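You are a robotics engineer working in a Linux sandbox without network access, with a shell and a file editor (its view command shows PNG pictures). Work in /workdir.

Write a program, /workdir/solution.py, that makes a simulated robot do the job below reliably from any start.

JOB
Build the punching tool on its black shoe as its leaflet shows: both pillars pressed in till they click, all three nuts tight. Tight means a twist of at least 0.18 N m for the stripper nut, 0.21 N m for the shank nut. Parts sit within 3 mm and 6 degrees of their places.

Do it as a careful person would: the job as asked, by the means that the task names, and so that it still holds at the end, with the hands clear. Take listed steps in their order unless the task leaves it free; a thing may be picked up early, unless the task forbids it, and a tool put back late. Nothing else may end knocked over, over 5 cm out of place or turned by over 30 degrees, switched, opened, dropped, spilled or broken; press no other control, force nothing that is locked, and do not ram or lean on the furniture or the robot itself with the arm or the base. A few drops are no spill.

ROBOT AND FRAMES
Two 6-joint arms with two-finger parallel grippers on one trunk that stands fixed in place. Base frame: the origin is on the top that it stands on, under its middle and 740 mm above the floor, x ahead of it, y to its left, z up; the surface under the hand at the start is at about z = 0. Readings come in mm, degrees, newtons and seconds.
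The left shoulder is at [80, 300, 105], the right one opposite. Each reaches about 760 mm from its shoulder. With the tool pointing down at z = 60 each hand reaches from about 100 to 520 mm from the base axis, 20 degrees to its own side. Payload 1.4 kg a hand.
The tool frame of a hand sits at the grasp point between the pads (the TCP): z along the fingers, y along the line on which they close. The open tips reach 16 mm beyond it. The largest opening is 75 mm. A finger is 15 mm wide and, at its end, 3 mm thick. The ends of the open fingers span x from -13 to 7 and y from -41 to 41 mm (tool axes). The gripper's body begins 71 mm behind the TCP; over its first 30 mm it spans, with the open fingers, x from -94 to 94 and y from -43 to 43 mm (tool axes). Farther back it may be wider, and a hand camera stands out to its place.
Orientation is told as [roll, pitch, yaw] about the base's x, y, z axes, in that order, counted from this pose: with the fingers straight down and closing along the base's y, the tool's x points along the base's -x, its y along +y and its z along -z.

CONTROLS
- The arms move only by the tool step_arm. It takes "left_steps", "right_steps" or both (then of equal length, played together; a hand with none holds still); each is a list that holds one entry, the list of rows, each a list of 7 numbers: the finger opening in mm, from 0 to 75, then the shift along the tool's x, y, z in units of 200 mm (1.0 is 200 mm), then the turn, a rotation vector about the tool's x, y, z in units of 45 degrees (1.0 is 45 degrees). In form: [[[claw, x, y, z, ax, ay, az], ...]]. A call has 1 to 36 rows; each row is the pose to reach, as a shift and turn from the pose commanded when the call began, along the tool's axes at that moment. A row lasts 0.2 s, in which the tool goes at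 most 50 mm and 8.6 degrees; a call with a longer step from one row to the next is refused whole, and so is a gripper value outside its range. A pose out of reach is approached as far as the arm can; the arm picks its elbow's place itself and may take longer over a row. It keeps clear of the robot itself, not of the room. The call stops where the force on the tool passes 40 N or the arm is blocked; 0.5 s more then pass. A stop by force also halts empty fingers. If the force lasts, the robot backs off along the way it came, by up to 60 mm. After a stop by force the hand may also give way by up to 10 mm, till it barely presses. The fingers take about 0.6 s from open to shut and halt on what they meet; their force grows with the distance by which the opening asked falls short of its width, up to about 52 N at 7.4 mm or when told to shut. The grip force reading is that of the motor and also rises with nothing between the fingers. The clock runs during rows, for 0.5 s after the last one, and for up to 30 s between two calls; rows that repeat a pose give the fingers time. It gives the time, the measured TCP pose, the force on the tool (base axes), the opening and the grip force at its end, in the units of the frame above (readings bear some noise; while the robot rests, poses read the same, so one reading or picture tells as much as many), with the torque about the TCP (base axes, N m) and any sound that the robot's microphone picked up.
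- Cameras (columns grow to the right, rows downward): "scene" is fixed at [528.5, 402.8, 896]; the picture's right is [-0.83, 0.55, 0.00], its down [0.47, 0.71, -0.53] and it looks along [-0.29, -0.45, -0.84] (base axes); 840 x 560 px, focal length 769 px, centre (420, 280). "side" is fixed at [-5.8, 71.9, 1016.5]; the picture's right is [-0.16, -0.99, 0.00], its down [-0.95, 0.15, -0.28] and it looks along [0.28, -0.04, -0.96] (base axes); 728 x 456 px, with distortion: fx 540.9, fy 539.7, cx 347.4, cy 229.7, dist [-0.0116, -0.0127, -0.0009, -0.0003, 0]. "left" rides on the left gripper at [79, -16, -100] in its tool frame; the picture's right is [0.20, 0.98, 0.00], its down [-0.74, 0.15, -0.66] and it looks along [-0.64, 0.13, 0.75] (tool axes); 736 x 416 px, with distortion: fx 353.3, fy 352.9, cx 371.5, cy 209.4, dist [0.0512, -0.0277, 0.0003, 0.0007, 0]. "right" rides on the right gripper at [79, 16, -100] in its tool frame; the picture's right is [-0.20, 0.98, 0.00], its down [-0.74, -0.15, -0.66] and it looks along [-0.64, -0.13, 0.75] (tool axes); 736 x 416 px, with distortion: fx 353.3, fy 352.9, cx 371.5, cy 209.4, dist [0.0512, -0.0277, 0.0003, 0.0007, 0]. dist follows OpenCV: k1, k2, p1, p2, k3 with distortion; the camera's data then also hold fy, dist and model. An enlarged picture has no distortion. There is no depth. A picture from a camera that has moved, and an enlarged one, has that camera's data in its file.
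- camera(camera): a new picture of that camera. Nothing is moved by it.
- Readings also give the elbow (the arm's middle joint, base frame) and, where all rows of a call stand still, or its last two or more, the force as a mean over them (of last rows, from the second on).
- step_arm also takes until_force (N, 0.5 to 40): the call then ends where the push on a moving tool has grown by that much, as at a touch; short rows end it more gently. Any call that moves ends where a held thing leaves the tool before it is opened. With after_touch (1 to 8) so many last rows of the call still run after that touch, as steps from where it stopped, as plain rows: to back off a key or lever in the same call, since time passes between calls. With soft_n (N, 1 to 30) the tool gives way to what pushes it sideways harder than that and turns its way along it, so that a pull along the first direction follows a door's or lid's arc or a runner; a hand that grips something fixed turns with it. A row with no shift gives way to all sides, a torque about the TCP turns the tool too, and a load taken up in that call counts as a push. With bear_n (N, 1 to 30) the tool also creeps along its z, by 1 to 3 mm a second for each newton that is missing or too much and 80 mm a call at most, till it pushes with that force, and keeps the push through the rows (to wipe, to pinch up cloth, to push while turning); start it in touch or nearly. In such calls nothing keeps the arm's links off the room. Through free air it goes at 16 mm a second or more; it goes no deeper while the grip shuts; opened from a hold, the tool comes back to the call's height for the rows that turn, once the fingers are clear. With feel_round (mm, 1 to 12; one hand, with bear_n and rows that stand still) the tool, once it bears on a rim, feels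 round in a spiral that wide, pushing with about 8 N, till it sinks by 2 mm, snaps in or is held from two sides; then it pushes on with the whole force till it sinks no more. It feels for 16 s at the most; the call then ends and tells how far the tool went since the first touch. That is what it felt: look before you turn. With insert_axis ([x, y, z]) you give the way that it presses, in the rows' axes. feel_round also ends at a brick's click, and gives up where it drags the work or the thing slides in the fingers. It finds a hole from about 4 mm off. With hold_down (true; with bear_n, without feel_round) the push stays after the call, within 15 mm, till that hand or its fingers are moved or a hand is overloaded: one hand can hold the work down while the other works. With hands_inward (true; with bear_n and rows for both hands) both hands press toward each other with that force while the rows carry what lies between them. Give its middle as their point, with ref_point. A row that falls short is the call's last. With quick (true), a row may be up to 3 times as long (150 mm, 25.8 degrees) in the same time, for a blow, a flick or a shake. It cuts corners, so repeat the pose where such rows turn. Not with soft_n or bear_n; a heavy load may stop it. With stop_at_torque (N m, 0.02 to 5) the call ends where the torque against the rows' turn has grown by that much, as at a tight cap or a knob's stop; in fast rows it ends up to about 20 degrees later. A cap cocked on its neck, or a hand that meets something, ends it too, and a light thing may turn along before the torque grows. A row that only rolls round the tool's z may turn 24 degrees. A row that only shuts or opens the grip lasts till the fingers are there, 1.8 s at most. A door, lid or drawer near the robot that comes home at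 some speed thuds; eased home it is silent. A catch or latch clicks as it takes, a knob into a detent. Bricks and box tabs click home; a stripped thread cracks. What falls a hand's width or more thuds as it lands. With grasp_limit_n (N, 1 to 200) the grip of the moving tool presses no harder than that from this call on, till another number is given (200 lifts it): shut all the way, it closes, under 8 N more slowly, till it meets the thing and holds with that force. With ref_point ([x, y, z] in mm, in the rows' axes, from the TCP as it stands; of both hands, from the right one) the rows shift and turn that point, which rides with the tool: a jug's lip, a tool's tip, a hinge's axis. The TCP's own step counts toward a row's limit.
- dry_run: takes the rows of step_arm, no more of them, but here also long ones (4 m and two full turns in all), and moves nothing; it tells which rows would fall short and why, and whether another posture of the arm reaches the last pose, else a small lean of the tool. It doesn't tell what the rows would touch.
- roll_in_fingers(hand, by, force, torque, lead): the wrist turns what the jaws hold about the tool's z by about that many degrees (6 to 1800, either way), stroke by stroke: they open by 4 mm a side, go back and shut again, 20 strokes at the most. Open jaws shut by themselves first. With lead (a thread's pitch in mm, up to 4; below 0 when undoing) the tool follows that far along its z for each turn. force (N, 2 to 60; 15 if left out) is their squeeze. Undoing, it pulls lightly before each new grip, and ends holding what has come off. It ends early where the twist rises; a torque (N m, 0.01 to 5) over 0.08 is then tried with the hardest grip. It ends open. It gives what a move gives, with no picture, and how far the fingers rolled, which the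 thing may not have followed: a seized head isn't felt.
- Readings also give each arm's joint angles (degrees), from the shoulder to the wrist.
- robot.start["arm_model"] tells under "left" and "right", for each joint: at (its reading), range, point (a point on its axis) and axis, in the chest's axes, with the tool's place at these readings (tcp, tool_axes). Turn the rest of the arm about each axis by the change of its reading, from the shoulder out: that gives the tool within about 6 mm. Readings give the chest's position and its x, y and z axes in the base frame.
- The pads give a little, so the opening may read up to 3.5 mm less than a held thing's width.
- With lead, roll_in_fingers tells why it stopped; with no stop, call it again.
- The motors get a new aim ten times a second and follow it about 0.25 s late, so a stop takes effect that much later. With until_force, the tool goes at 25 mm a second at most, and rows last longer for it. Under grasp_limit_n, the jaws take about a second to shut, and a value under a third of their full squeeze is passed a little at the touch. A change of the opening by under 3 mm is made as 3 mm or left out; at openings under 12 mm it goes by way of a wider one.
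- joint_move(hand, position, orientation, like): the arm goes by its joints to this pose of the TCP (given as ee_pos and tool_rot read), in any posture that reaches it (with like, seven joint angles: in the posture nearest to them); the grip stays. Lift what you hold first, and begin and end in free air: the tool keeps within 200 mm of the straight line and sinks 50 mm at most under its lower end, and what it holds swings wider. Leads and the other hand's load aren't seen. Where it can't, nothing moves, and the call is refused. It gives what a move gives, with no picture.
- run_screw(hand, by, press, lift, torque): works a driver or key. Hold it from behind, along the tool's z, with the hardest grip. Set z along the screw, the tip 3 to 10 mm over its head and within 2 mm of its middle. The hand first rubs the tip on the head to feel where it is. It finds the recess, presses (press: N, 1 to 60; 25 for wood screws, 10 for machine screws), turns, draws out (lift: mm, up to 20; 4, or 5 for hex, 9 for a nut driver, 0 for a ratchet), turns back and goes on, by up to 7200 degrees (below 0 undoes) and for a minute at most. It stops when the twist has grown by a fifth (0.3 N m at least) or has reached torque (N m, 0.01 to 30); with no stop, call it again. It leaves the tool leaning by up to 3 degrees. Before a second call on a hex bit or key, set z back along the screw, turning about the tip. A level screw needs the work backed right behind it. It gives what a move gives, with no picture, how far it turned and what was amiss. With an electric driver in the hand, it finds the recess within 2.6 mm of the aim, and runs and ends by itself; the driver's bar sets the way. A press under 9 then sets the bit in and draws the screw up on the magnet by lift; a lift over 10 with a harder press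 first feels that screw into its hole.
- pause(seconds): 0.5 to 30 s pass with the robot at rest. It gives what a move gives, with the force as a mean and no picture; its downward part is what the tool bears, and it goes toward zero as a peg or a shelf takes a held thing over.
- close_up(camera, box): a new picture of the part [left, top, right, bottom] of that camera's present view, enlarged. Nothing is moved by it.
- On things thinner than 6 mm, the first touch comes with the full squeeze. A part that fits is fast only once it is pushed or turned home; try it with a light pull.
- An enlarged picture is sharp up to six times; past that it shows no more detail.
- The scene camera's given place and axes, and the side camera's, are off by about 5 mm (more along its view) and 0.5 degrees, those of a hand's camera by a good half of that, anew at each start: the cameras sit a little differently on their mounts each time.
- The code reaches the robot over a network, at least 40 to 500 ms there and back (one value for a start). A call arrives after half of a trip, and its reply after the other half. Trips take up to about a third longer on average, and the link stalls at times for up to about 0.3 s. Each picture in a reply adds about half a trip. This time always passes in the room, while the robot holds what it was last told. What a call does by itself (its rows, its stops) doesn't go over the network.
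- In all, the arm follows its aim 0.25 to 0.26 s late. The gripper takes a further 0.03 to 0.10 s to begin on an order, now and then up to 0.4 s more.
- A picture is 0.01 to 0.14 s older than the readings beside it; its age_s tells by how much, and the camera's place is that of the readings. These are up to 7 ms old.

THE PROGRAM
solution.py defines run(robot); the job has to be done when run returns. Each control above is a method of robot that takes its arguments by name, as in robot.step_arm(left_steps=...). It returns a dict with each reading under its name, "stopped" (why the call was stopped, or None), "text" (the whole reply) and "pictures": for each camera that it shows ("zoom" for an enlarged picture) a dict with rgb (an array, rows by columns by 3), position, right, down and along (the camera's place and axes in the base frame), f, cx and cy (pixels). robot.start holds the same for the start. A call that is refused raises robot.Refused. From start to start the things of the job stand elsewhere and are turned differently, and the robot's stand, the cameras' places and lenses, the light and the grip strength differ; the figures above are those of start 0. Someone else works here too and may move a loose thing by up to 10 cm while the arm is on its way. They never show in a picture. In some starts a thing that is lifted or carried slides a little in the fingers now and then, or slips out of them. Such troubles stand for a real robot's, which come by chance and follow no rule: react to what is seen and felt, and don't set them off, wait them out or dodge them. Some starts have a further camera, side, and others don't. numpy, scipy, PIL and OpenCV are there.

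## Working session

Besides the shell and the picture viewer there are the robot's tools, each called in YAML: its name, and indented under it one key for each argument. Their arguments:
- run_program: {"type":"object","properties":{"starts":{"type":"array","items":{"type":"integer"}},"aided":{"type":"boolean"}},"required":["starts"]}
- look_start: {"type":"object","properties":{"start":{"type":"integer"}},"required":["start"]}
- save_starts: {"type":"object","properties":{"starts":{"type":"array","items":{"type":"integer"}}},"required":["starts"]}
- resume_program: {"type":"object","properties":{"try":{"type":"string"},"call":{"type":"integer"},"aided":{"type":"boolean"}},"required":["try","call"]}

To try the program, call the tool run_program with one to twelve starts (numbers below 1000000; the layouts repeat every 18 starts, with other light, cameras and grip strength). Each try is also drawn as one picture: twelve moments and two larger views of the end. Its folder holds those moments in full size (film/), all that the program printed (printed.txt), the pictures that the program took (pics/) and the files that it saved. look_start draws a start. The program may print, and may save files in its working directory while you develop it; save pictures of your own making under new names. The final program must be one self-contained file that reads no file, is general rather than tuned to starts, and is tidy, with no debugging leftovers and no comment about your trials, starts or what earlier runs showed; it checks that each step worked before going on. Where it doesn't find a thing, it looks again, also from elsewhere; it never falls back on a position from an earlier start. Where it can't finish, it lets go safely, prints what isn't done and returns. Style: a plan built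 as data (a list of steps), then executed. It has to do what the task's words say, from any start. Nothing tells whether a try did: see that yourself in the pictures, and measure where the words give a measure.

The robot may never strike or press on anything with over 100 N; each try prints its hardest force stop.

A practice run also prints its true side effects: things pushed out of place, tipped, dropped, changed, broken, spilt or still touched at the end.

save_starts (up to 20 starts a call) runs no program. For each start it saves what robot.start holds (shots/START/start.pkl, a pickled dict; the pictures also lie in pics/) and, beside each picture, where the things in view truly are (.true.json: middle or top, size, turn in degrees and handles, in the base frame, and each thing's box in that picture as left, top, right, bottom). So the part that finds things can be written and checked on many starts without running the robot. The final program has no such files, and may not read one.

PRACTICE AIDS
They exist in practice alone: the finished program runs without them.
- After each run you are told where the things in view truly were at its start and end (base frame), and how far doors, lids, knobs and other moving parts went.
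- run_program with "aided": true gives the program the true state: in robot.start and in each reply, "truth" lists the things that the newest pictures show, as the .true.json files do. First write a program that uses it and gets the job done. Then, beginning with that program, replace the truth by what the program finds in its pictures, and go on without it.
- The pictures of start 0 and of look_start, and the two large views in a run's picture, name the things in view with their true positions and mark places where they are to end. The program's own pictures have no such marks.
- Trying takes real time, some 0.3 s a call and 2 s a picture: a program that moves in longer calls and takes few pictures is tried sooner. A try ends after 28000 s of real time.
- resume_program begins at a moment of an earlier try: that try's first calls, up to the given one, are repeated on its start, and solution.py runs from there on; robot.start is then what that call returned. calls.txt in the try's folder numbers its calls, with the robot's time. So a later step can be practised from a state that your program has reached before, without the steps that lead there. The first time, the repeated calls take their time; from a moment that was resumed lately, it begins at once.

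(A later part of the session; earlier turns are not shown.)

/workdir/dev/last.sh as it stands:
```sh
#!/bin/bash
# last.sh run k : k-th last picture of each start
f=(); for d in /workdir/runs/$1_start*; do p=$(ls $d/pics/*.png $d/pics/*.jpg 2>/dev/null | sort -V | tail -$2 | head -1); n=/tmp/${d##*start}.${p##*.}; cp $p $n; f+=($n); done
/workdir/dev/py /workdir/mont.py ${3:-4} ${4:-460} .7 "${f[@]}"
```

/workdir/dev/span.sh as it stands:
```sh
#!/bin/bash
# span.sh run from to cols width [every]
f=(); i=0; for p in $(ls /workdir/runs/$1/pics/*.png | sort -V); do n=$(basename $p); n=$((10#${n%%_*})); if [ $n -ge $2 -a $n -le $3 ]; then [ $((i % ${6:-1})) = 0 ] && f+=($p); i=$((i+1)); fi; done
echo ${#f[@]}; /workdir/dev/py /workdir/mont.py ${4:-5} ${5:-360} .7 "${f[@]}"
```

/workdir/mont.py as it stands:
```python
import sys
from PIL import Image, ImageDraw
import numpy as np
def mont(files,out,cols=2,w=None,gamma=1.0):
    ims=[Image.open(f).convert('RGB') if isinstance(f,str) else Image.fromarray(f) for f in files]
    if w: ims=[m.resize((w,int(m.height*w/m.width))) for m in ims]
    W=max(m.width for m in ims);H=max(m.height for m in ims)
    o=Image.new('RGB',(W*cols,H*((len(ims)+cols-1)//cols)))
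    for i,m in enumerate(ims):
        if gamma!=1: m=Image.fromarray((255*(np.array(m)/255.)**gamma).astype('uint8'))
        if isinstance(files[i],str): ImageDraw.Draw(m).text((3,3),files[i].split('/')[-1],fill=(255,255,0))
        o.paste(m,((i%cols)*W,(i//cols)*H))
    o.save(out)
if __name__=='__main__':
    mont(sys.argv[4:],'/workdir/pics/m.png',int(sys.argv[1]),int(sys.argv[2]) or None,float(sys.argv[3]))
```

View /workdir/pics/m.png

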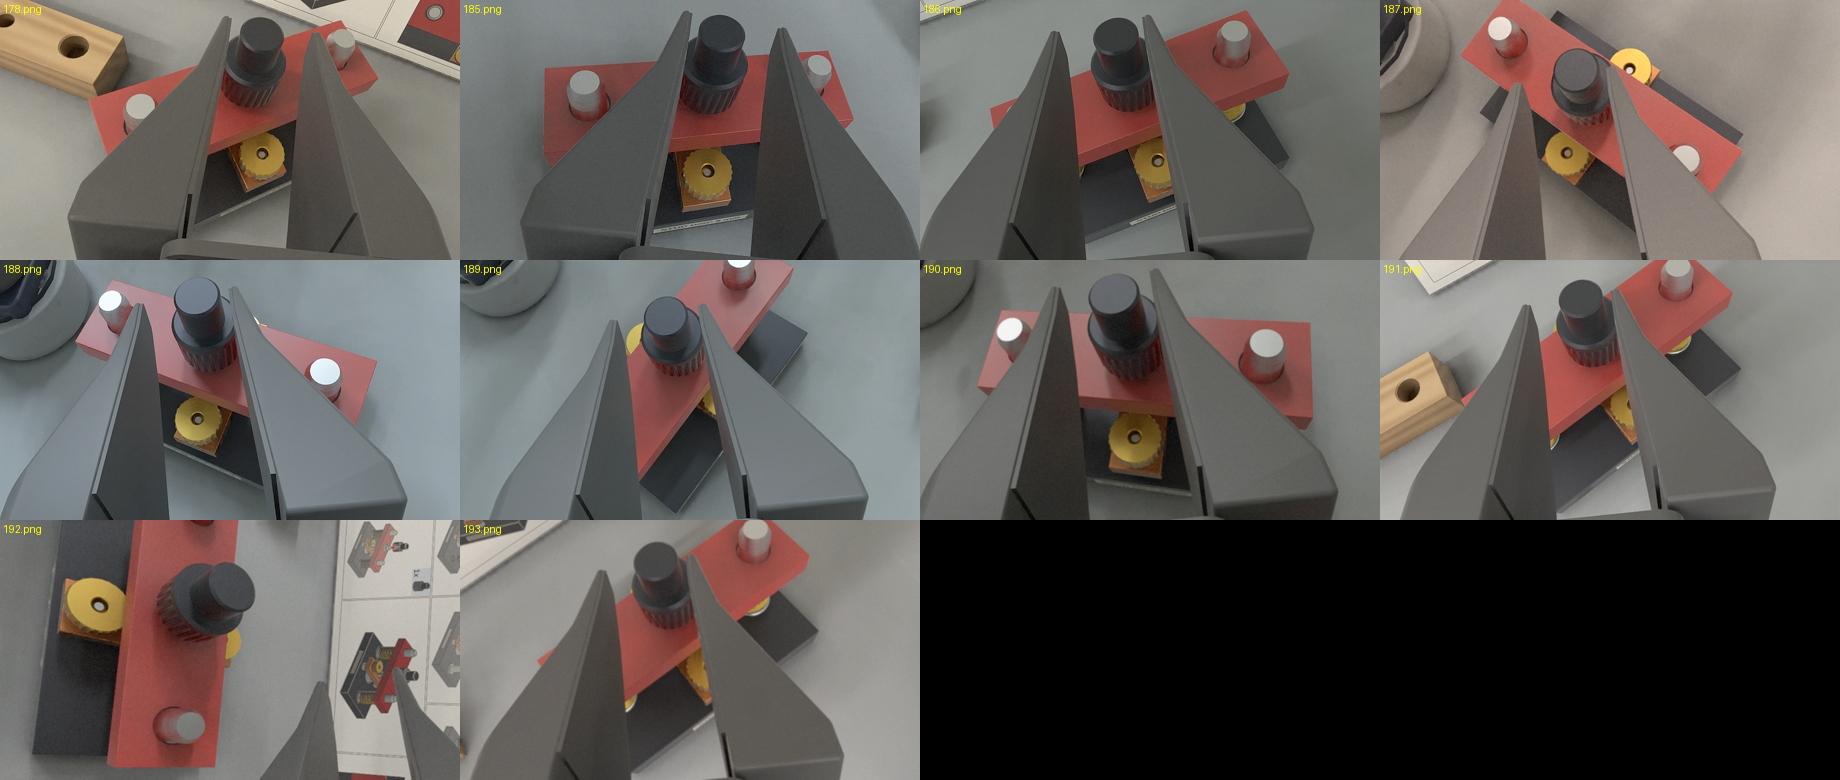

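View /workdir/runs/080_start190/film.png

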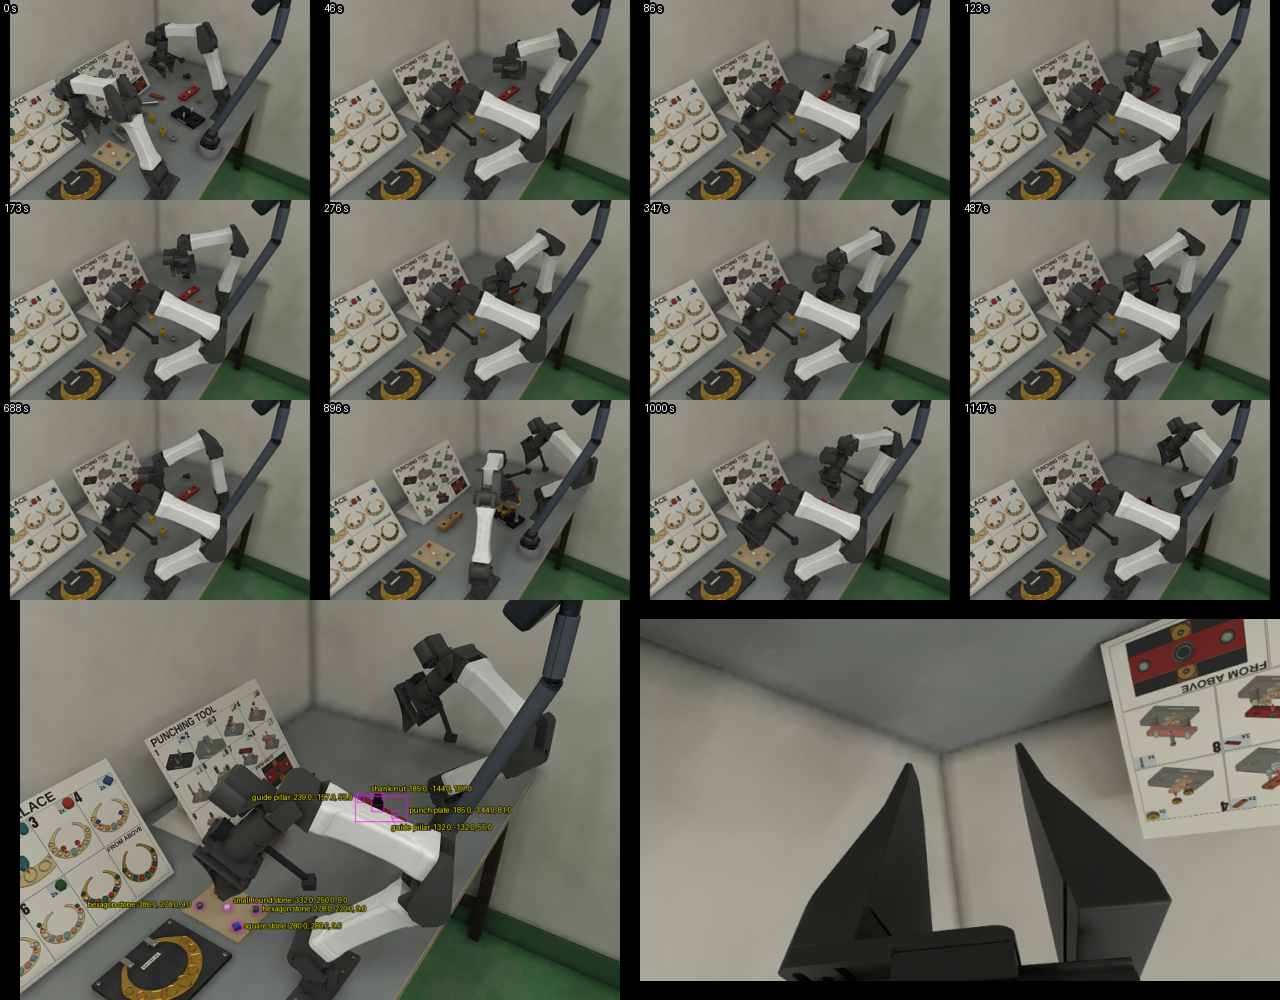

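```bash
cd /workdir && dev/span.sh 080_start190 165 250 5 340
```

```text
20
```

View /workdir/pics/m.png

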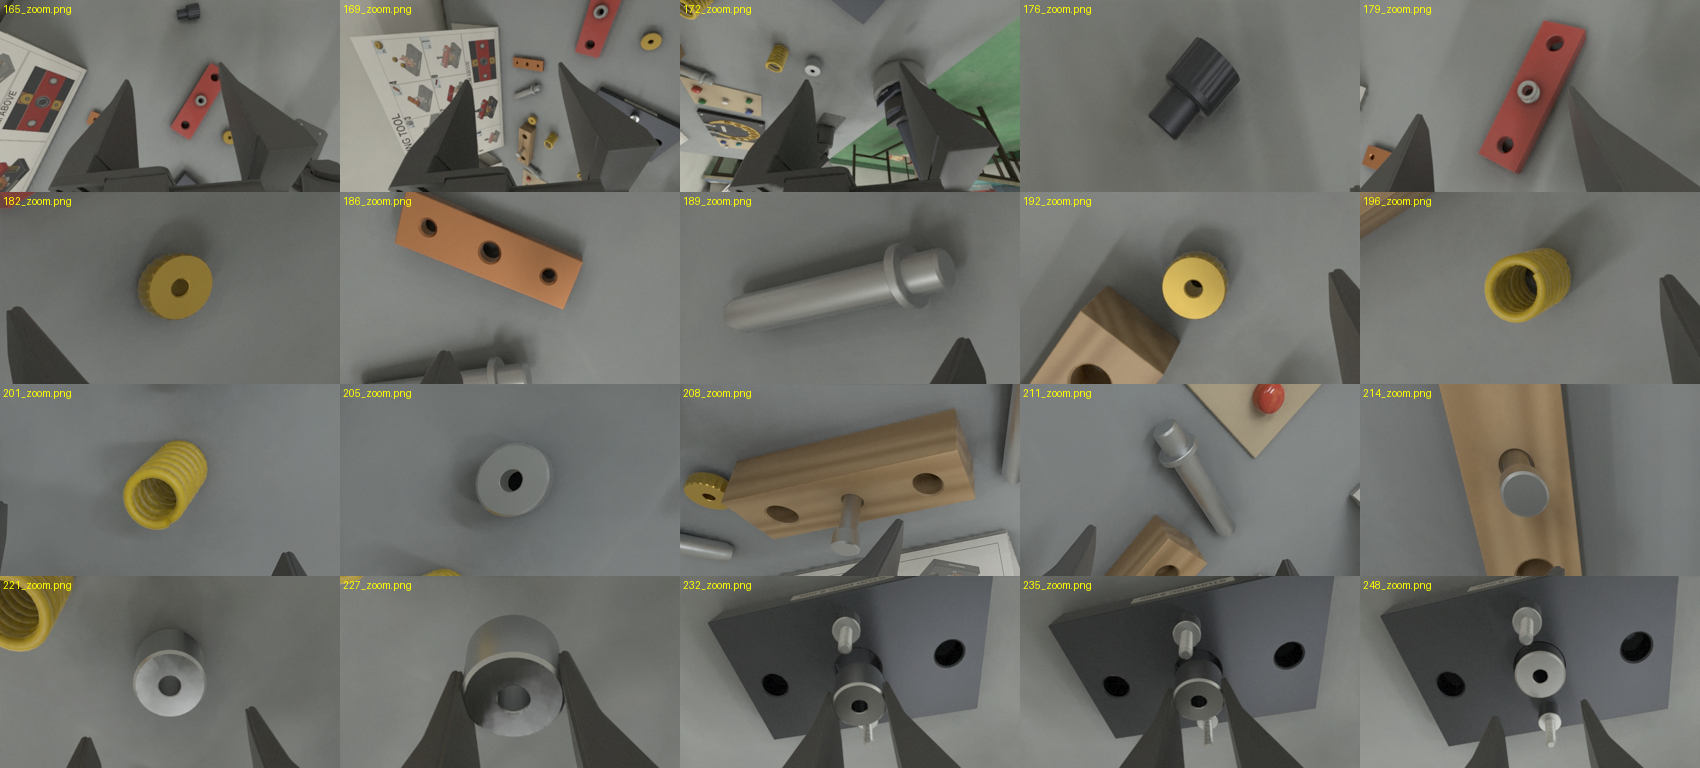

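run_program:
  starts: [194,195,196,197,198,199,200,201,202,203]

```text
start 194: the program ran to its end; ended at 1178 s after 701 calls; force stops 0; side effects: none; picture: runs/081_start194/film.png
truly, at the start (base frame, mm): die shoe middle [330.0, -50.0, 28.0], turned -90.0 degrees; die spring middle [469.0, 74.0, 22.0], turned 147.0 degrees; die spring middle [120.0, -108.0, 22.0], turned -10.0 degrees; round die middle [153.0, -46.0, 11.0], turned -81.0 degrees; stripper bar middle [221.0, -17.0, 5.0], turned 15.0 degrees; punch plate middle [377.0, -231.0, 13.0], turned -94.0 degrees; round punch middle [400.0, 145.0, 37.0], turned -90.0 degrees; guide pillar middle [150.0, 6.0, 20.0], turned 91.0 degrees; stripper nut middle [407.0, 19.0, 7.0], turned 133.0 degrees; guide pillar middle [166.0, 184.0, 11.0], turned 67.0 degrees; stripper nut middle [311.0, -337.0, 7.0], turned -179.0 degrees; shank nut middle [260.0, -198.0, 15.0], turned 44.0 degrees; round stone middle [384.0, 322.0, 10.0], turned -90.0 degrees; hexagon stone middle [386.0, 378.0, 9.0], turned -76.0 degrees; small round stone middle [332.0, 350.0, 9.0], turned -90.0 degrees; hexagon stone middle [278.0, 320.0, 9.0], turned -50.0 degrees
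truly, at the end (base frame, mm): die shoe middle [330.0, -50.0, 28.0], turned -90.0 degrees; die spring middle [330.0, -105.0, 46.0], turned 101.0 degrees; die spring middle [331.0, 5.0, 46.0], turned -175.0 degrees; round die middle [330.0, -50.0, 21.0], turned -112.0 degrees; stripper bar middle [330.0, -50.0, 39.0], turned -90.0 degrees; punch plate middle [330.0, -50.0, 81.0], turned -91.0 degrees; round punch middle [330.0, -50.0, 72.0], turned -122.0 degrees; guide pillar middle [330.0, 5.0, 55.0], turned -166.0 degrees; stripper nut middle [360.0, -50.0, 51.0], turned 100.0 degrees; guide pillar middle [330.0, -105.0, 55.0], turned -166.0 degrees; stripper nut middle [300.0, -50.0, 51.0], turned 159.0 degrees; shank nut middle [330.0, -50.0, 107.0], turned 139.0 degrees; hexagon stone middle [278.0, 320.0, 9.0], turned -50.0 degrees; small round stone middle [332.0, 350.0, 9.0], turned -90.0 degrees; round stone middle [384.0, 322.0, 10.0], turned -90.0 degrees; hexagon stone middle [386.0, 378.0, 9.0], turned -76.0 degrees
The punching tool is built.

start 195: the program ran to its end; ended at 1112 s after 724 calls; force stops 0; side effects: none; picture: runs/081_start195/film.png
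truly, at the start (base frame, mm): die shoe middle [346.0, -54.0, 28.0], turned -93.0 degrees; die spring middle [235.0, 124.0, 22.0], turned -121.0 degrees; die spring middle [453.0, 70.0, 22.0], turned -26.0 degrees; round die middle [333.0, 93.0, 11.0], turned -177.0 degrees; stripper bar middle [450.0, -71.0, 5.0], turned 147.0 degrees; punch plate middle [208.0, -239.0, 13.0], turned -34.0 degrees; round punch middle [400.0, 145.0, 37.0], turned -90.0 degrees; guide pillar middle [263.0, -98.0, 11.0], turned -32.0 degrees; stripper nut middle [459.0, -182.0, 7.0], turned 129.0 degrees; guide pillar middle [209.0, -45.0, 11.0], turned 79.0 degrees; stripper nut middle [261.0, -39.0, 7.0], turned -13.0 degrees; shank nut middle [385.0, -295.0, 15.0], turned 145.0 degrees; round stone middle [384.0, 322.0, 10.0], turned -90.0 degrees; hexagon stone middle [386.0, 378.0, 9.0], turned -76.0 degrees; small round stone middle [332.0, 350.0, 9.0], turned -90.0 degrees; hexagon stone middle [278.0, 320.0, 9.0], turned -50.0 degrees
truly, at the end (base frame, mm): die shoe middle [346.0, -54.0, 28.0], turned -93.0 degrees; die spring middle [349.0, 1.0, 46.0], turned -139.0 degrees; die spring middle [343.0, -109.0, 46.0], turned -29.0 degrees; round die middle [346.0, -55.0, 21.0], turned 135.0 degrees; stripper bar middle [345.0, -55.0, 39.0], turned 87.0 degrees; punch plate middle [346.0, -55.0, 81.0], turned 87.0 degrees; round punch middle [345.0, -54.0, 72.0], turned -122.0 degrees; guide pillar middle [343.0, -109.0, 55.0], turned -168.0 degrees; stripper nut middle [316.0, -53.0, 51.0], turned 133.0 degrees; guide pillar middle [348.0, 0.0, 55.0], turned -169.0 degrees; stripper nut middle [376.0, -56.0, 51.0], turned -54.0 degrees; shank nut middle [346.0, -55.0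, 107.0], turned 167.0 degrees; hexagon stone middle [278.0, 320.0, 9.0], turned -50.0 degrees; small round stone middle [332.0, 350.0, 9.0], turned -90.0 degrees; hexagon stone middle [386.0, 378.0, 9.0], turned -76.0 degrees; round stone middle [384.0, 322.0, 10.0], turned -90.0 degrees
The punching tool is built.

start 196: the program ran to its end; ended at 1140 s after 692 calls; force stops 0; side effects: none; picture: runs/081_start196/film.png
truly, at the start (base frame, mm): die shoe middle [340.0, -19.0, 28.0], turned 134.0 degrees; die spring middle [394.0, 294.0, 22.0], turned -177.0 degrees; die spring middle [114.0, 207.0, 22.0], turned 88.0 degrees; round die middle [276.0, 136.0, 11.0], turned 115.0 degrees; stripper bar middle [205.0, -46.0, 5.0], turned -34.0 degrees; punch plate middle [141.0, -147.0, 13.0], turned 13.0 degrees; round punch middle [350.0, 145.0, 37.0], turned -90.0 degrees; guide pillar middle [164.0, 79.0, 11.0], turned 93.0 degrees; stripper nut middle [417.0, -185.0, 7.0], turned -41.0 degrees; guide pillar middle [112.0, 123.0, 11.0], turned 21.0 degrees; stripper nut middle [306.0, -206.0, 7.0], turned 143.0 degrees; shank nut middle [-4.0, -101.0, 15.0], turned -93.0 degrees; round stone middle [334.0, 322.0, 10.0], turned -90.0 degrees; hexagon stone middle [336.0, 378.0, 9.0], turned -76.0 degrees; small round stone middle [282.0, 350.0, 9.0], turned -90.0 degrees; hexagon stone middle [228.0, 320.0, 9.0], turned -50.0 degrees
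truly, at the end (base frame, mm): die shoe middle [340.0, -19.0, 28.0], turned 134.0 degrees; die spring middle [301.0, 20.0, 46.0], turned 152.0 degrees; die spring middle [378.0, -58.0, 46.0], turned 44.0 degrees; round die middle [340.0, -19.0, 21.0], turned 84.0 degrees; stripper bar middle [339.0, -19.0, 39.0], turned -46.0 degrees; punch plate middle [340.0, -19.0, 81.0], turned -46.0 degrees; round punch middle [340.0, -19.0, 72.0], turned -112.0 degrees; guide pillar middle [301.0, 20.0, 55.0], turned -166.0 degrees; stripper nut middle [361.0, 2.0, 51.0], turned -34.0 degrees; guide pillar middle [378.0, -59.0, 55.0], turned 171.0 degrees; stripper nut middle [318.0, -40.0, 51.0], turned 106.0 degrees; shank nut middle [340.0, -19.0, 107.0], turned 167.0 degrees; square stone middle [230.0, 380.0, 9.0], turned -70.0 degrees; hexagon stone middle [228.0, 320.0, 9.0], turned -50.0 degrees; small round stone middle [282.0, 350.0, 9.0], turned -90.0 degrees; hexagon stone middle [336.0, 378.0, 9.0], turned -76.0 degrees
The punching tool is built.

start 197: the program ran to its end; ended at 997 s after 648 calls; force stops 0; side effects: none; picture: runs/081_start197/film.png
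truly, at the start (base frame, mm): die shoe middle [326.0, -230.0, 28.0], turned 179.0 degrees; die spring middle [280.0, 29.0, 22.0], turned 126.0 degrees; die spring middle [410.0, -143.0, 22.0], turned 105.0 degrees; round die middle [301.0, -116.0, 11.0], turned -72.0 degrees; stripper bar middle [327.0, -360.0, 5.0], turned -170.0 degrees; punch plate middle [165.0, -415.0, 13.0], turned 54.0 degrees; round punch middle [400.0, 45.0, 37.0], turned -90.0 degrees; guide pillar middle [222.0, 102.0, 11.0], turned 159.0 degrees; stripper nut middle [433.0, -424.0, 7.0], turned 48.0 degrees; guide pillar middle [440.0, -51.0, 11.0], turned -170.0 degrees; stripper nut middle [397.0, -364.0, 7.0], turned -95.0 degrees; shank nut middle [155.0, -141.0, 15.0], turned 43.0 degrees; hexagon stone middle [386.0, 278.0, 9.0], turned -76.0 degrees; round stone middle [384.0, 222.0, 10.0], turned -90.0 degrees; small round stone middle [332.0, 250.0, 9.0], turned -90.0 degrees; square stone middle [280.0, 280.0, 9.0], turned -70.0 degrees
truly, at the end (base frame, mm): die shoe middle [326.0, -230.0, 28.0], turned 179.0 degrees; die spring middle [272.0, -230.0, 46.0], turned 111.0 degrees; die spring middle [382.0, -231.0, 46.0], turned 58.0 degrees; round die middle [327.0, -230.0, 21.0], turned -104.0 degrees; stripper bar middle [326.0, -230.0, 39.0], turned 179.0 degrees; punch plate middle [326.0, -230.0, 81.0], turned -1.0 degrees; round punch middle [326.0, -230.0, 72.0], turned -121.0 degrees; guide pillar middle [271.0, -229.0, 55.0], turned -121.0 degrees; stripper nut middle [326.0, -200.0, 51.0], turned 54.0 degrees; guide pillar middle [381.0, -231.0, 55.0], turned -106.0 degrees; stripper nut middle [326.0, -260.0, 51.0], turned -90.0 degrees; shank nut middle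 [326.0, -230.0, 107.0], turned -149.0 degrees; square stone middle [280.0, 280.0, 9.0], turned -70.0 degrees; hexagon stone middle [278.0, 220.0, 9.0], turned -50.0 degrees; small round stone middle [332.0, 250.0, 9.0], turned -90.0 degrees; hexagon stone middle [386.0, 278.0, 9.0], turned -76.0 degrees
The punching tool is built.

start 198: the program ran to its end; ended at 1068 s after 656 calls; force stops 0; side effects: none; picture: runs/081_start198/film.png
truly, at the start (base frame, mm): die shoe middle [330.0, -50.0, 28.0], turned -90.0 degrees; die spring middle [231.0, -39.0, 22.0], turned -11.0 degrees; die spring middle [476.0, -7.0, 22.0], turned -32.0 degrees; round die middle [217.0, 118.0, 11.0], turned -98.0 degrees; stripper bar middle [277.0, -242.0, 5.0], turned -111.0 degrees; punch plate middle [112.0, -110.0, 13.0], turned 135.0 degrees; round punch middle [400.0, 145.0, 37.0], turned -90.0 degrees; guide pillar middle [443.0, 104.0, 11.0], turned -83.0 degrees; stripper nut middle [479.0, -284.0, 7.0], turned -78.0 degrees; guide pillar middle [442.0, -199.0, 11.0], turned 160.0 degrees; stripper nut middle [394.0, -292.0, 7.0], turned 89.0 degrees; shank nut middle [241.0, -105.0, 15.0], turned -55.0 degrees; round stone middle [384.0, 322.0, 10.0], turned -90.0 degrees; hexagon stone middle [386.0, 378.0, 9.0], turned -76.0 degrees; small round stone middle [332.0, 350.0, 9.0], turned -90.0 degrees; hexagon stone middle [278.0, 320.0, 9.0], turned -50.0 degrees
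truly, at the end (base frame, mm): die shoe middle [330.0, -50.0, 28.0], turned -90.0 degrees; die spring middle [330.0, 5.0, 46.0], turned 5.0 degrees; die spring middle [330.0, -104.0, 46.0], turned -32.0 degrees; round die middle [330.0, -50.0, 21.0], turned 83.0 degrees; stripper bar middle [329.0, -50.0, 39.0], turned -90.0 degrees; punch plate middle [330.0, -50.0, 81.0], turned 89.0 degrees; round punch middle [330.0, -50.0, 72.0], turned -108.0 degrees; guide pillar middle [330.0, 5.0, 55.0], turned 149.0 degrees; stripper nut middle [360.0, -50.0, 51.0], turned -57.0 degrees; guide pillar middle [330.0, -105.0, 55.0], turned -93.0 degrees; stripper nut middle [300.0, -50.0, 51.0], turned 110.0 degrees; shank nut middle [330.0, -50.0, 107.0], turned 171.0 degrees; square stone middle [280.0, 380.0, 9.0], turned -70.0 degrees; hexagon stone middle [278.0, 320.0, 9.0], turned -50.0 degrees; small round stone middle [332.0, 350.0, 9.0], turned -90.0 degrees; round stone middle [384.0, 322.0, 10.0], turned -90.0 degrees
The punching tool is built.

start 199: the program ran to its end; ended at 1157 s after 703 calls; force stops 0; side effects: none; picture: runs/081_start199/film.png
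truly, at the start (base frame, mm): die shoe middle [295.0, -7.0, 28.0], turned -164.0 degrees; die spring middle [159.0, 119.0, 22.0], turned 37.0 degrees; die spring middle [143.0, 15.0, 22.0], turned 134.0 degrees; round die middle [382.0, 171.0, 11.0], turned 156.0 degrees; stripper bar middle [-10.0, -200.0, 5.0], turned 168.0 degrees; punch plate middle [262.0, -430.0, 13.0], turned -9.0 degrees; round punch middle [300.0, 145.0, 37.0], turned -90.0 degrees; guide pillar middle [343.0, 178.0, 11.0], turned 162.0 degrees; stripper nut middle [334.0, -258.0, 7.0], turned 46.0 degrees; guide pillar middle [136.0, -80.0, 11.0], turned -148.0 degrees; stripper nut middle [185.0, -158.0, 7.0], turned 145.0 degrees; shank nut middle [289.0, -159.0, 15.0], turned -136.0 degrees; round stone middle [284.0, 322.0, 10.0], turned -90.0 degrees; hexagon stone middle [286.0, 378.0, 9.0], turned -76.0 degrees; small round stone middle [232.0, 350.0, 9.0], turned -90.0 degrees; necklace leaflet middle [509.0, 540.0, 133.0], turned -90.0 degrees
truly, at the end (base frame, mm): die shoe middle [295.0, -8.0, 28.0], turned -164.0 degrees; die spring middle [242.0, -23.0, 46.0], turned 54.0 degrees; die spring middle [348.0, 7.0, 46.0], turned 166.0 degrees; round die middle [295.0, -8.0, 21.0], turned 172.0 degrees; stripper bar middle [295.0, -8.0, 39.0], turned -163.0 degrees; punch plate middle [295.0, -8.0, 81.0], turned 16.0 degrees; round punch middle [295.0, -8.0, 72.0], turned -134.0 degrees; guide pillar middle [348.0, 8.0, 55.0], turned 12.0 degrees; stripper nut middle [303.0, -36.0, 51.0], turned 56.0 degrees; guide pillar middle [242.0, -23.0, 55.0], turned -58.0 degrees; stripper nut middle [287.0, 21.0, 51.0], turned 92.0 degrees; shank nut middle [295.0, -8.0, 107.0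], turned 172.0 degrees; small round stone middle [232.0, 350.0, 9.0], turned -90.0 degrees; hexagon stone middle [178.0, 320.0, 9.0], turned -50.0 degrees; hexagon stone middle [286.0, 378.0, 9.0], turned -76.0 degrees; round stone middle [284.0, 322.0, 10.0], turned -90.0 degrees
The punching tool is built.

start 200: the program ran to its end; ended at 1139 s after 702 calls; force stops 0; side effects: none; picture: runs/081_start200/film.png
truly, at the start (base frame, mm): die shoe middle [217.0, 88.0, 28.0], turned 106.0 degrees; die spring middle [347.0, -73.0, 22.0], turned -74.0 degrees; die spring middle [315.0, 206.0, 22.0], turned 25.0 degrees; round die middle [348.0, 50.0, 11.0], turned 76.0 degrees; stripper bar middle [440.0, -64.0, 5.0], turned 4.0 degrees; punch plate middle [373.0, -275.0, 13.0], turned 91.0 degrees; round punch middle [400.0, 145.0, 37.0], turned -90.0 degrees; guide pillar middle [325.0, -155.0, 11.0], turned -147.0 degrees; stripper nut middle [462.0, -291.0, 7.0], turned 10.0 degrees; guide pillar middle [426.0, 60.0, 11.0], turned -130.0 degrees; stripper nut middle [443.0, -178.0, 7.0], turned -179.0 degrees; shank nut middle [57.0, -143.0, 15.0], turned 28.0 degrees; round stone middle [384.0, 322.0, 10.0], turned -90.0 degrees; hexagon stone middle [386.0, 378.0, 9.0], turned -76.0 degrees; small round stone middle [332.0, 350.0, 9.0], turned -90.0 degrees; hexagon stone middle [278.0, 320.0, 9.0], turned -50.0 degrees
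truly, at the end (base frame, mm): die shoe middle [217.0, 87.0, 28.0], turned 106.0 degrees; die spring middle [201.0, 140.0, 46.0], turned -58.0 degrees; die spring middle [232.0, 35.0, 46.0], turned -4.0 degrees; round die middle [217.0, 87.0, 21.0], turned 32.0 degrees; stripper bar middle [217.0, 87.0, 39.0], turned -74.0 degrees; punch plate middle [217.0, 87.0, 81.0], turned 106.0 degrees; round punch middle [217.0, 87.0, 72.0], turned -134.0 degrees; guide pillar middle [233.0, 35.0, 55.0], turned -62.0 degrees; stripper nut middle [246.0, 96.0, 51.0], turned 47.0 degrees; guide pillar middle [202.0, 140.0, 55.0], turned 92.0 degrees; stripper nut middle [189.0, 79.0, 51.0], turned -156.0 degrees; shank nut middle [217.0, 88.0, 107.0], turned 139.0 degrees; hexagon stone middle [278.0, 320.0, 9.0], turned -50.0 degrees; small round stone middle [332.0, 350.0, 9.0], turned -90.0 degrees; round stone middle [384.0, 322.0, 10.0], turned -90.0 degrees; hexagon stone middle [386.0, 378.0, 9.0], turned -76.0 degrees
The punching tool is built.

start 201: the program ran to its end; ended at 1464 s after 739 calls; force stops 0; side effects: none; picture: runs/081_start201/film.png
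truly, at the start (base frame, mm): die shoe middle [340.0, -41.0, 28.0], turned -169.0 degrees; die spring middle [172.0, 180.0, 22.0], turned -67.0 degrees; die spring middle [298.0, 172.0, 22.0], turned -22.0 degrees; round die middle [100.0, -64.0, 11.0], turned -31.0 degrees; stripper bar middle [143.0, -235.0, 5.0], turned 84.0 degrees; punch plate middle [170.0, -396.0, 13.0], turned -88.0 degrees; round punch middle [350.0, 95.0, 37.0], turned -90.0 degrees; guide pillar middle [360.0, 185.0, 11.0], turned 159.0 degrees; stripper nut middle [130.0, -123.0, 7.0], turned -70.0 degrees; guide pillar middle [153.0, -28.0, 11.0], turned -5.0 degrees; stripper nut middle [211.0, -89.0, 7.0], turned 55.0 degrees; shank nut middle [322.0, -143.0, 15.0], turned 3.0 degrees; round stone middle [334.0, 272.0, 10.0], turned -90.0 degrees; hexagon stone middle [336.0, 328.0, 9.0], turned -76.0 degrees; small round stone middle [282.0, 300.0, 9.0], turned -90.0 degrees; square stone middle [230.0, 330.0, 9.0], turned -70.0 degrees
truly, at the end (base frame, mm): die shoe middle [340.0, -40.0, 28.0], turned -169.0 degrees; die spring middle [394.0, -30.0, 46.0], turned 125.0 degrees; die spring middle [286.0, -51.0, 46.0], turned -54.0 degrees; round die middle [339.0, -40.0, 21.0], turned 26.0 degrees; stripper bar middle [339.0, -40.0, 39.0], turned 11.0 degrees; punch plate middle [340.0, -40.0, 81.0], turned 11.0 degrees; round punch middle [340.0, -40.0, 72.0], turned 34.0 degrees; guide pillar middle [286.0, -51.0, 55.0], turned -168.0 degrees; stripper nut middle [334.0, -11.0, 51.0], turned -65.0 degrees; guide pillar middle [393.0, -29.0, 55.0], turned -64.0 degrees; stripper nut middle [346.0, -70.0, 51.0], turned 34.0 degrees; shank nut middle [340.0, -40.0, 107.0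], turned -104.0 degrees; square stone middle [230.0, 330.0, 9.0], turned -70.0 degrees; hexagon stone middle [228.0, 270.0, 9.0], turned -50.0 degrees; small round stone middle [282.0, 300.0, 9.0], turned -90.0 degrees; hexagon stone middle [336.0, 328.0, 9.0], turned -76.0 degrees
stand the first pillar in its bore: the left hand has no room to hold the pillar
The punching tool is built.

start 202: the program ran to its end; ended at 1421 s after 784 calls; force stops 0; side effects: none; picture: runs/081_start202/film.png
truly, at the start (base frame, mm): die shoe middle [324.0, -172.0, 28.0], turned -89.0 degrees; die spring middle [473.0, 90.0, 22.0], turned -54.0 degrees; die spring middle [215.0, -190.0, 22.0], turned -120.0 degrees; round die middle [341.0, 153.0, 11.0], turned 73.0 degrees; stripper bar middle [270.0, -318.0, 5.0], turned 172.0 degrees; punch plate middle [176.0, -421.0, 13.0], turned -69.0 degrees; round punch middle [400.0, 45.0, 37.0], turned -90.0 degrees; guide pillar middle [431.0, -28.0, 11.0], turned -144.0 degrees; stripper nut middle [417.0, -160.0, 7.0], turned -113.0 degrees; guide pillar middle [249.0, 60.0, 11.0], turned -86.0 degrees; stripper nut middle [425.0, -227.0, 7.0], turned 93.0 degrees; shank nut middle [378.0, -431.0, 15.0], turned 151.0 degrees; hexagon stone middle [386.0, 278.0, 9.0], turned -76.0 degrees; round stone middle [384.0, 222.0, 10.0], turned -90.0 degrees; small round stone middle [332.0, 250.0, 9.0], turned -90.0 degrees; square stone middle [280.0, 280.0, 9.0], turned -70.0 degrees
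truly, at the end (base frame, mm): die shoe middle [324.0, -172.0, 28.0], turned -89.0 degrees; die spring middle [325.0, -228.0, 46.0], turned -82.0 degrees; die spring middle [323.0, -117.0, 46.0], turned 107.0 degrees; round die middle [323.0, -172.0, 21.0], turned -75.0 degrees; stripper bar middle [323.0, -172.0, 39.0], turned -89.0 degrees; punch plate middle [324.0, -172.0, 81.0], turned -89.0 degrees; round punch middle [324.0, -172.0, 72.0], turned -105.0 degrees; guide pillar middle [325.0, -227.0, 55.0], turned -120.0 degrees; stripper nut middle [354.0, -171.0, 51.0], turned -107.0 degrees; guide pillar middle [323.0, -117.0, 55.0], turned 151.0 degrees; stripper nut middle [294.0, -173.0, 51.0], turned 89.0 degrees; shank nut middle [324.0, -172.0, 107.0], turned 127.0 degrees; square stone middle [280.0, 280.0, 9.0], turned -70.0 degrees; hexagon stone middle [278.0, 220.0, 9.0], turned -50.0 degrees; small round stone middle [332.0, 250.0, 9.0], turned -90.0 degrees; hexagon stone middle [386.0, 278.0, 9.0], turned -76.0 degrees
set the die into the shoe: the die does not go onto its seat
The punching tool is built.

start 203: the program ran to its end; ended at 1314 s after 711 calls; force stops 0; side effects: none; picture: runs/081_start203/film.png
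truly, at the start (base frame, mm): die shoe middle [282.0, 30.0, 28.0], turned 175.0 degrees; die spring middle [206.0, 138.0, 22.0], turned 8.0 degrees; die spring middle [199.0, 229.0, 22.0], turned 56.0 degrees; round die middle [469.0, -41.0, 11.0], turned 43.0 degrees; stripper bar middle [453.0, -257.0, 5.0], turned 179.0 degrees; punch plate middle [339.0, -158.0, 13.0], turned -38.0 degrees; round punch middle [400.0, 245.0, 37.0], turned -90.0 degrees; guide pillar middle [325.0, 192.0, 11.0], turned -105.0 degrees; stripper nut middle [399.0, -4.0, 7.0], turned -80.0 degrees; guide pillar middle [427.0, 48.0, 11.0], turned 177.0 degrees; stripper nut middle [460.0, 16.0, 7.0], turned 5.0 degrees; shank nut middle [91.0, -140.0, 15.0], turned -3.0 degrees; round stone middle [384.0, 422.0, 10.0], turned -90.0 degrees; small round stone middle [332.0, 450.0, 9.0], turned -90.0 degrees; hexagon stone middle [278.0, 420.0, 9.0], turned -50.0 degrees; hexagon stone middle [386.0, 478.0, 9.0], turned -76.0 degrees
truly, at the end (base frame, mm): die shoe middle [282.0, 30.0, 28.0], turned 175.0 degrees; die spring middle [338.0, 25.0, 46.0], turned -134.0 degrees; die spring middle [227.0, 34.0, 46.0], turned -174.0 degrees; round die middle [282.0, 30.0, 21.0], turned -171.0 degrees; stripper bar middle [282.0, 30.0, 39.0], turned 175.0 degrees; punch plate middle [282.0, 30.0, 81.0], turned -6.0 degrees; round punch middle [282.0, 29.0, 72.0], turned -143.0 degrees; guide pillar middle [227.0, 34.0, 55.0], turned -153.0 degrees; stripper nut middle [279.0, 0.0, 51.0], turned -95.0 degrees; guide pillar middle [337.0, 25.0, 55.0], turned -64.0 degrees; stripper nut middle [285.0, 60.0, 51.0], turned 17.0 degrees; shank nut middle [282.0, 30.0, 107.0], turned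 -91.0 degrees; hexagon stone middle [278.0, 420.0, 9.0], turned -50.0 degrees; square stone middle [280.0, 480.0, 9.0], turned -70.0 degrees; small round stone middle [332.0, 450.0, 9.0], turned -90.0 degrees; round stone middle [384.0, 422.0, 10.0], turned -90.0 degrees
The punching tool is built.
```

```bash
cd /workdir; dev/last.sh 081 1 5 360; cp pics/m.png pics/ends081.png; dev/span.sh 081_start202 165 345 6 300; cmp solution.py keep/v078.py && echo same; grep -nE "open\(|pickle|truth|imwrite|\.save\(|TODO|start [0-9]|trial run|debug" solution.py; grep -nE "^(import|from) " solution.py; grep -n "print(" solution.py; sed -n 1,16p solution.py
```

```text
24
same
5:import collections
6:import contextlib
7:import copy
8:import functools
9:import itertools
10:import re
12:import cv2
13:import numpy as np
14:from numpy.linalg import inv, norm
15:from scipy.optimize import least_squares
16:from scipy.spatial import ConvexHull, KDTree
17:from scipy.spatial.transform import Rotation
2496:            print(f'{step.what}: {trouble}')
2505:            print('Not done:', '; '.join(step.what for step in PLAN[done:]))
2507:    print('The punching tool is built.')
"""Build the punching tool on its shoe, step by step as its leaflet shows.

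Lengths are in mm and angles in radians; a pose is a 4 x 4 matrix in the base frame.
"""
import collections
import contextlib
import copy
import functools
import itertools
import re

import cv2
import numpy as np
from numpy.linalg import inv, norm
from scipy.optimize import least_squares
from scipy.spatial import ConvexHull, KDTree
```

View /workdir/pics/ends081.png

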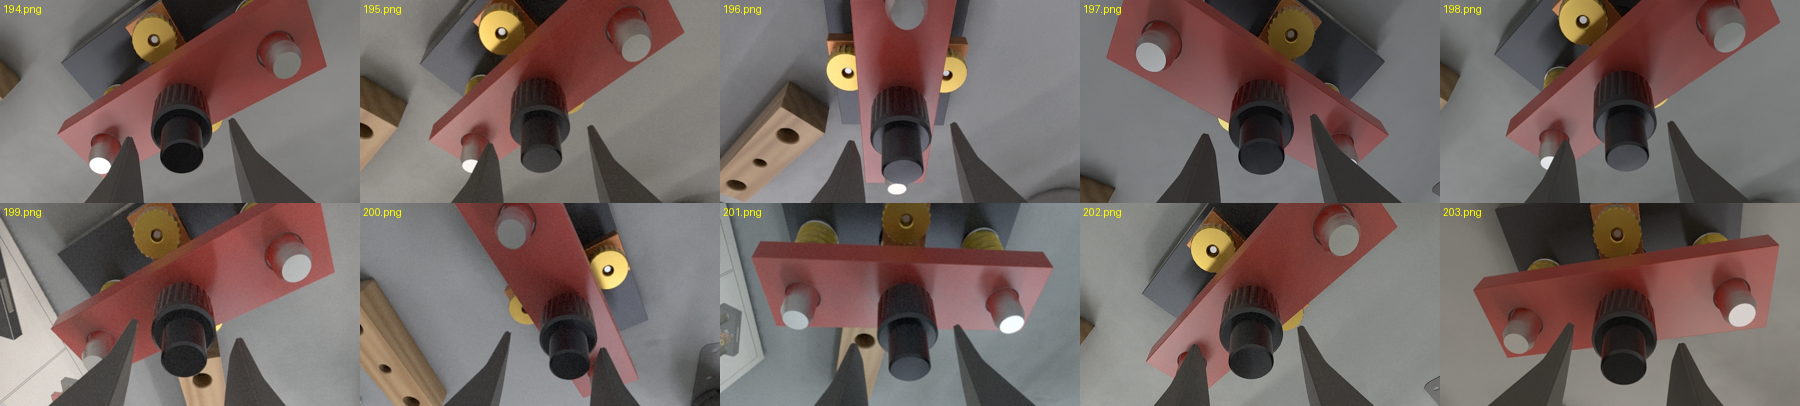

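View /workdir/pics/m.png

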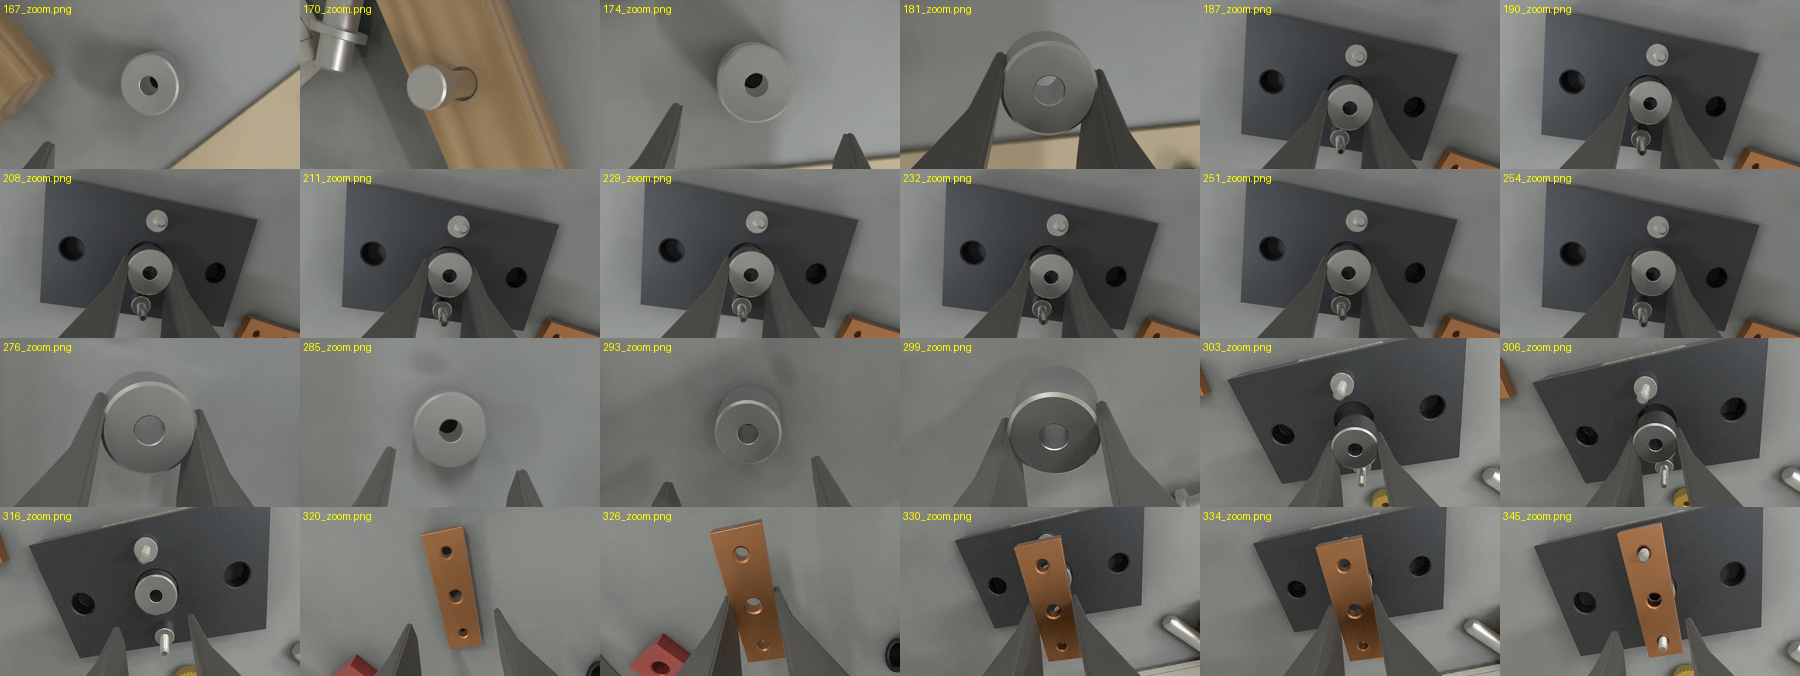

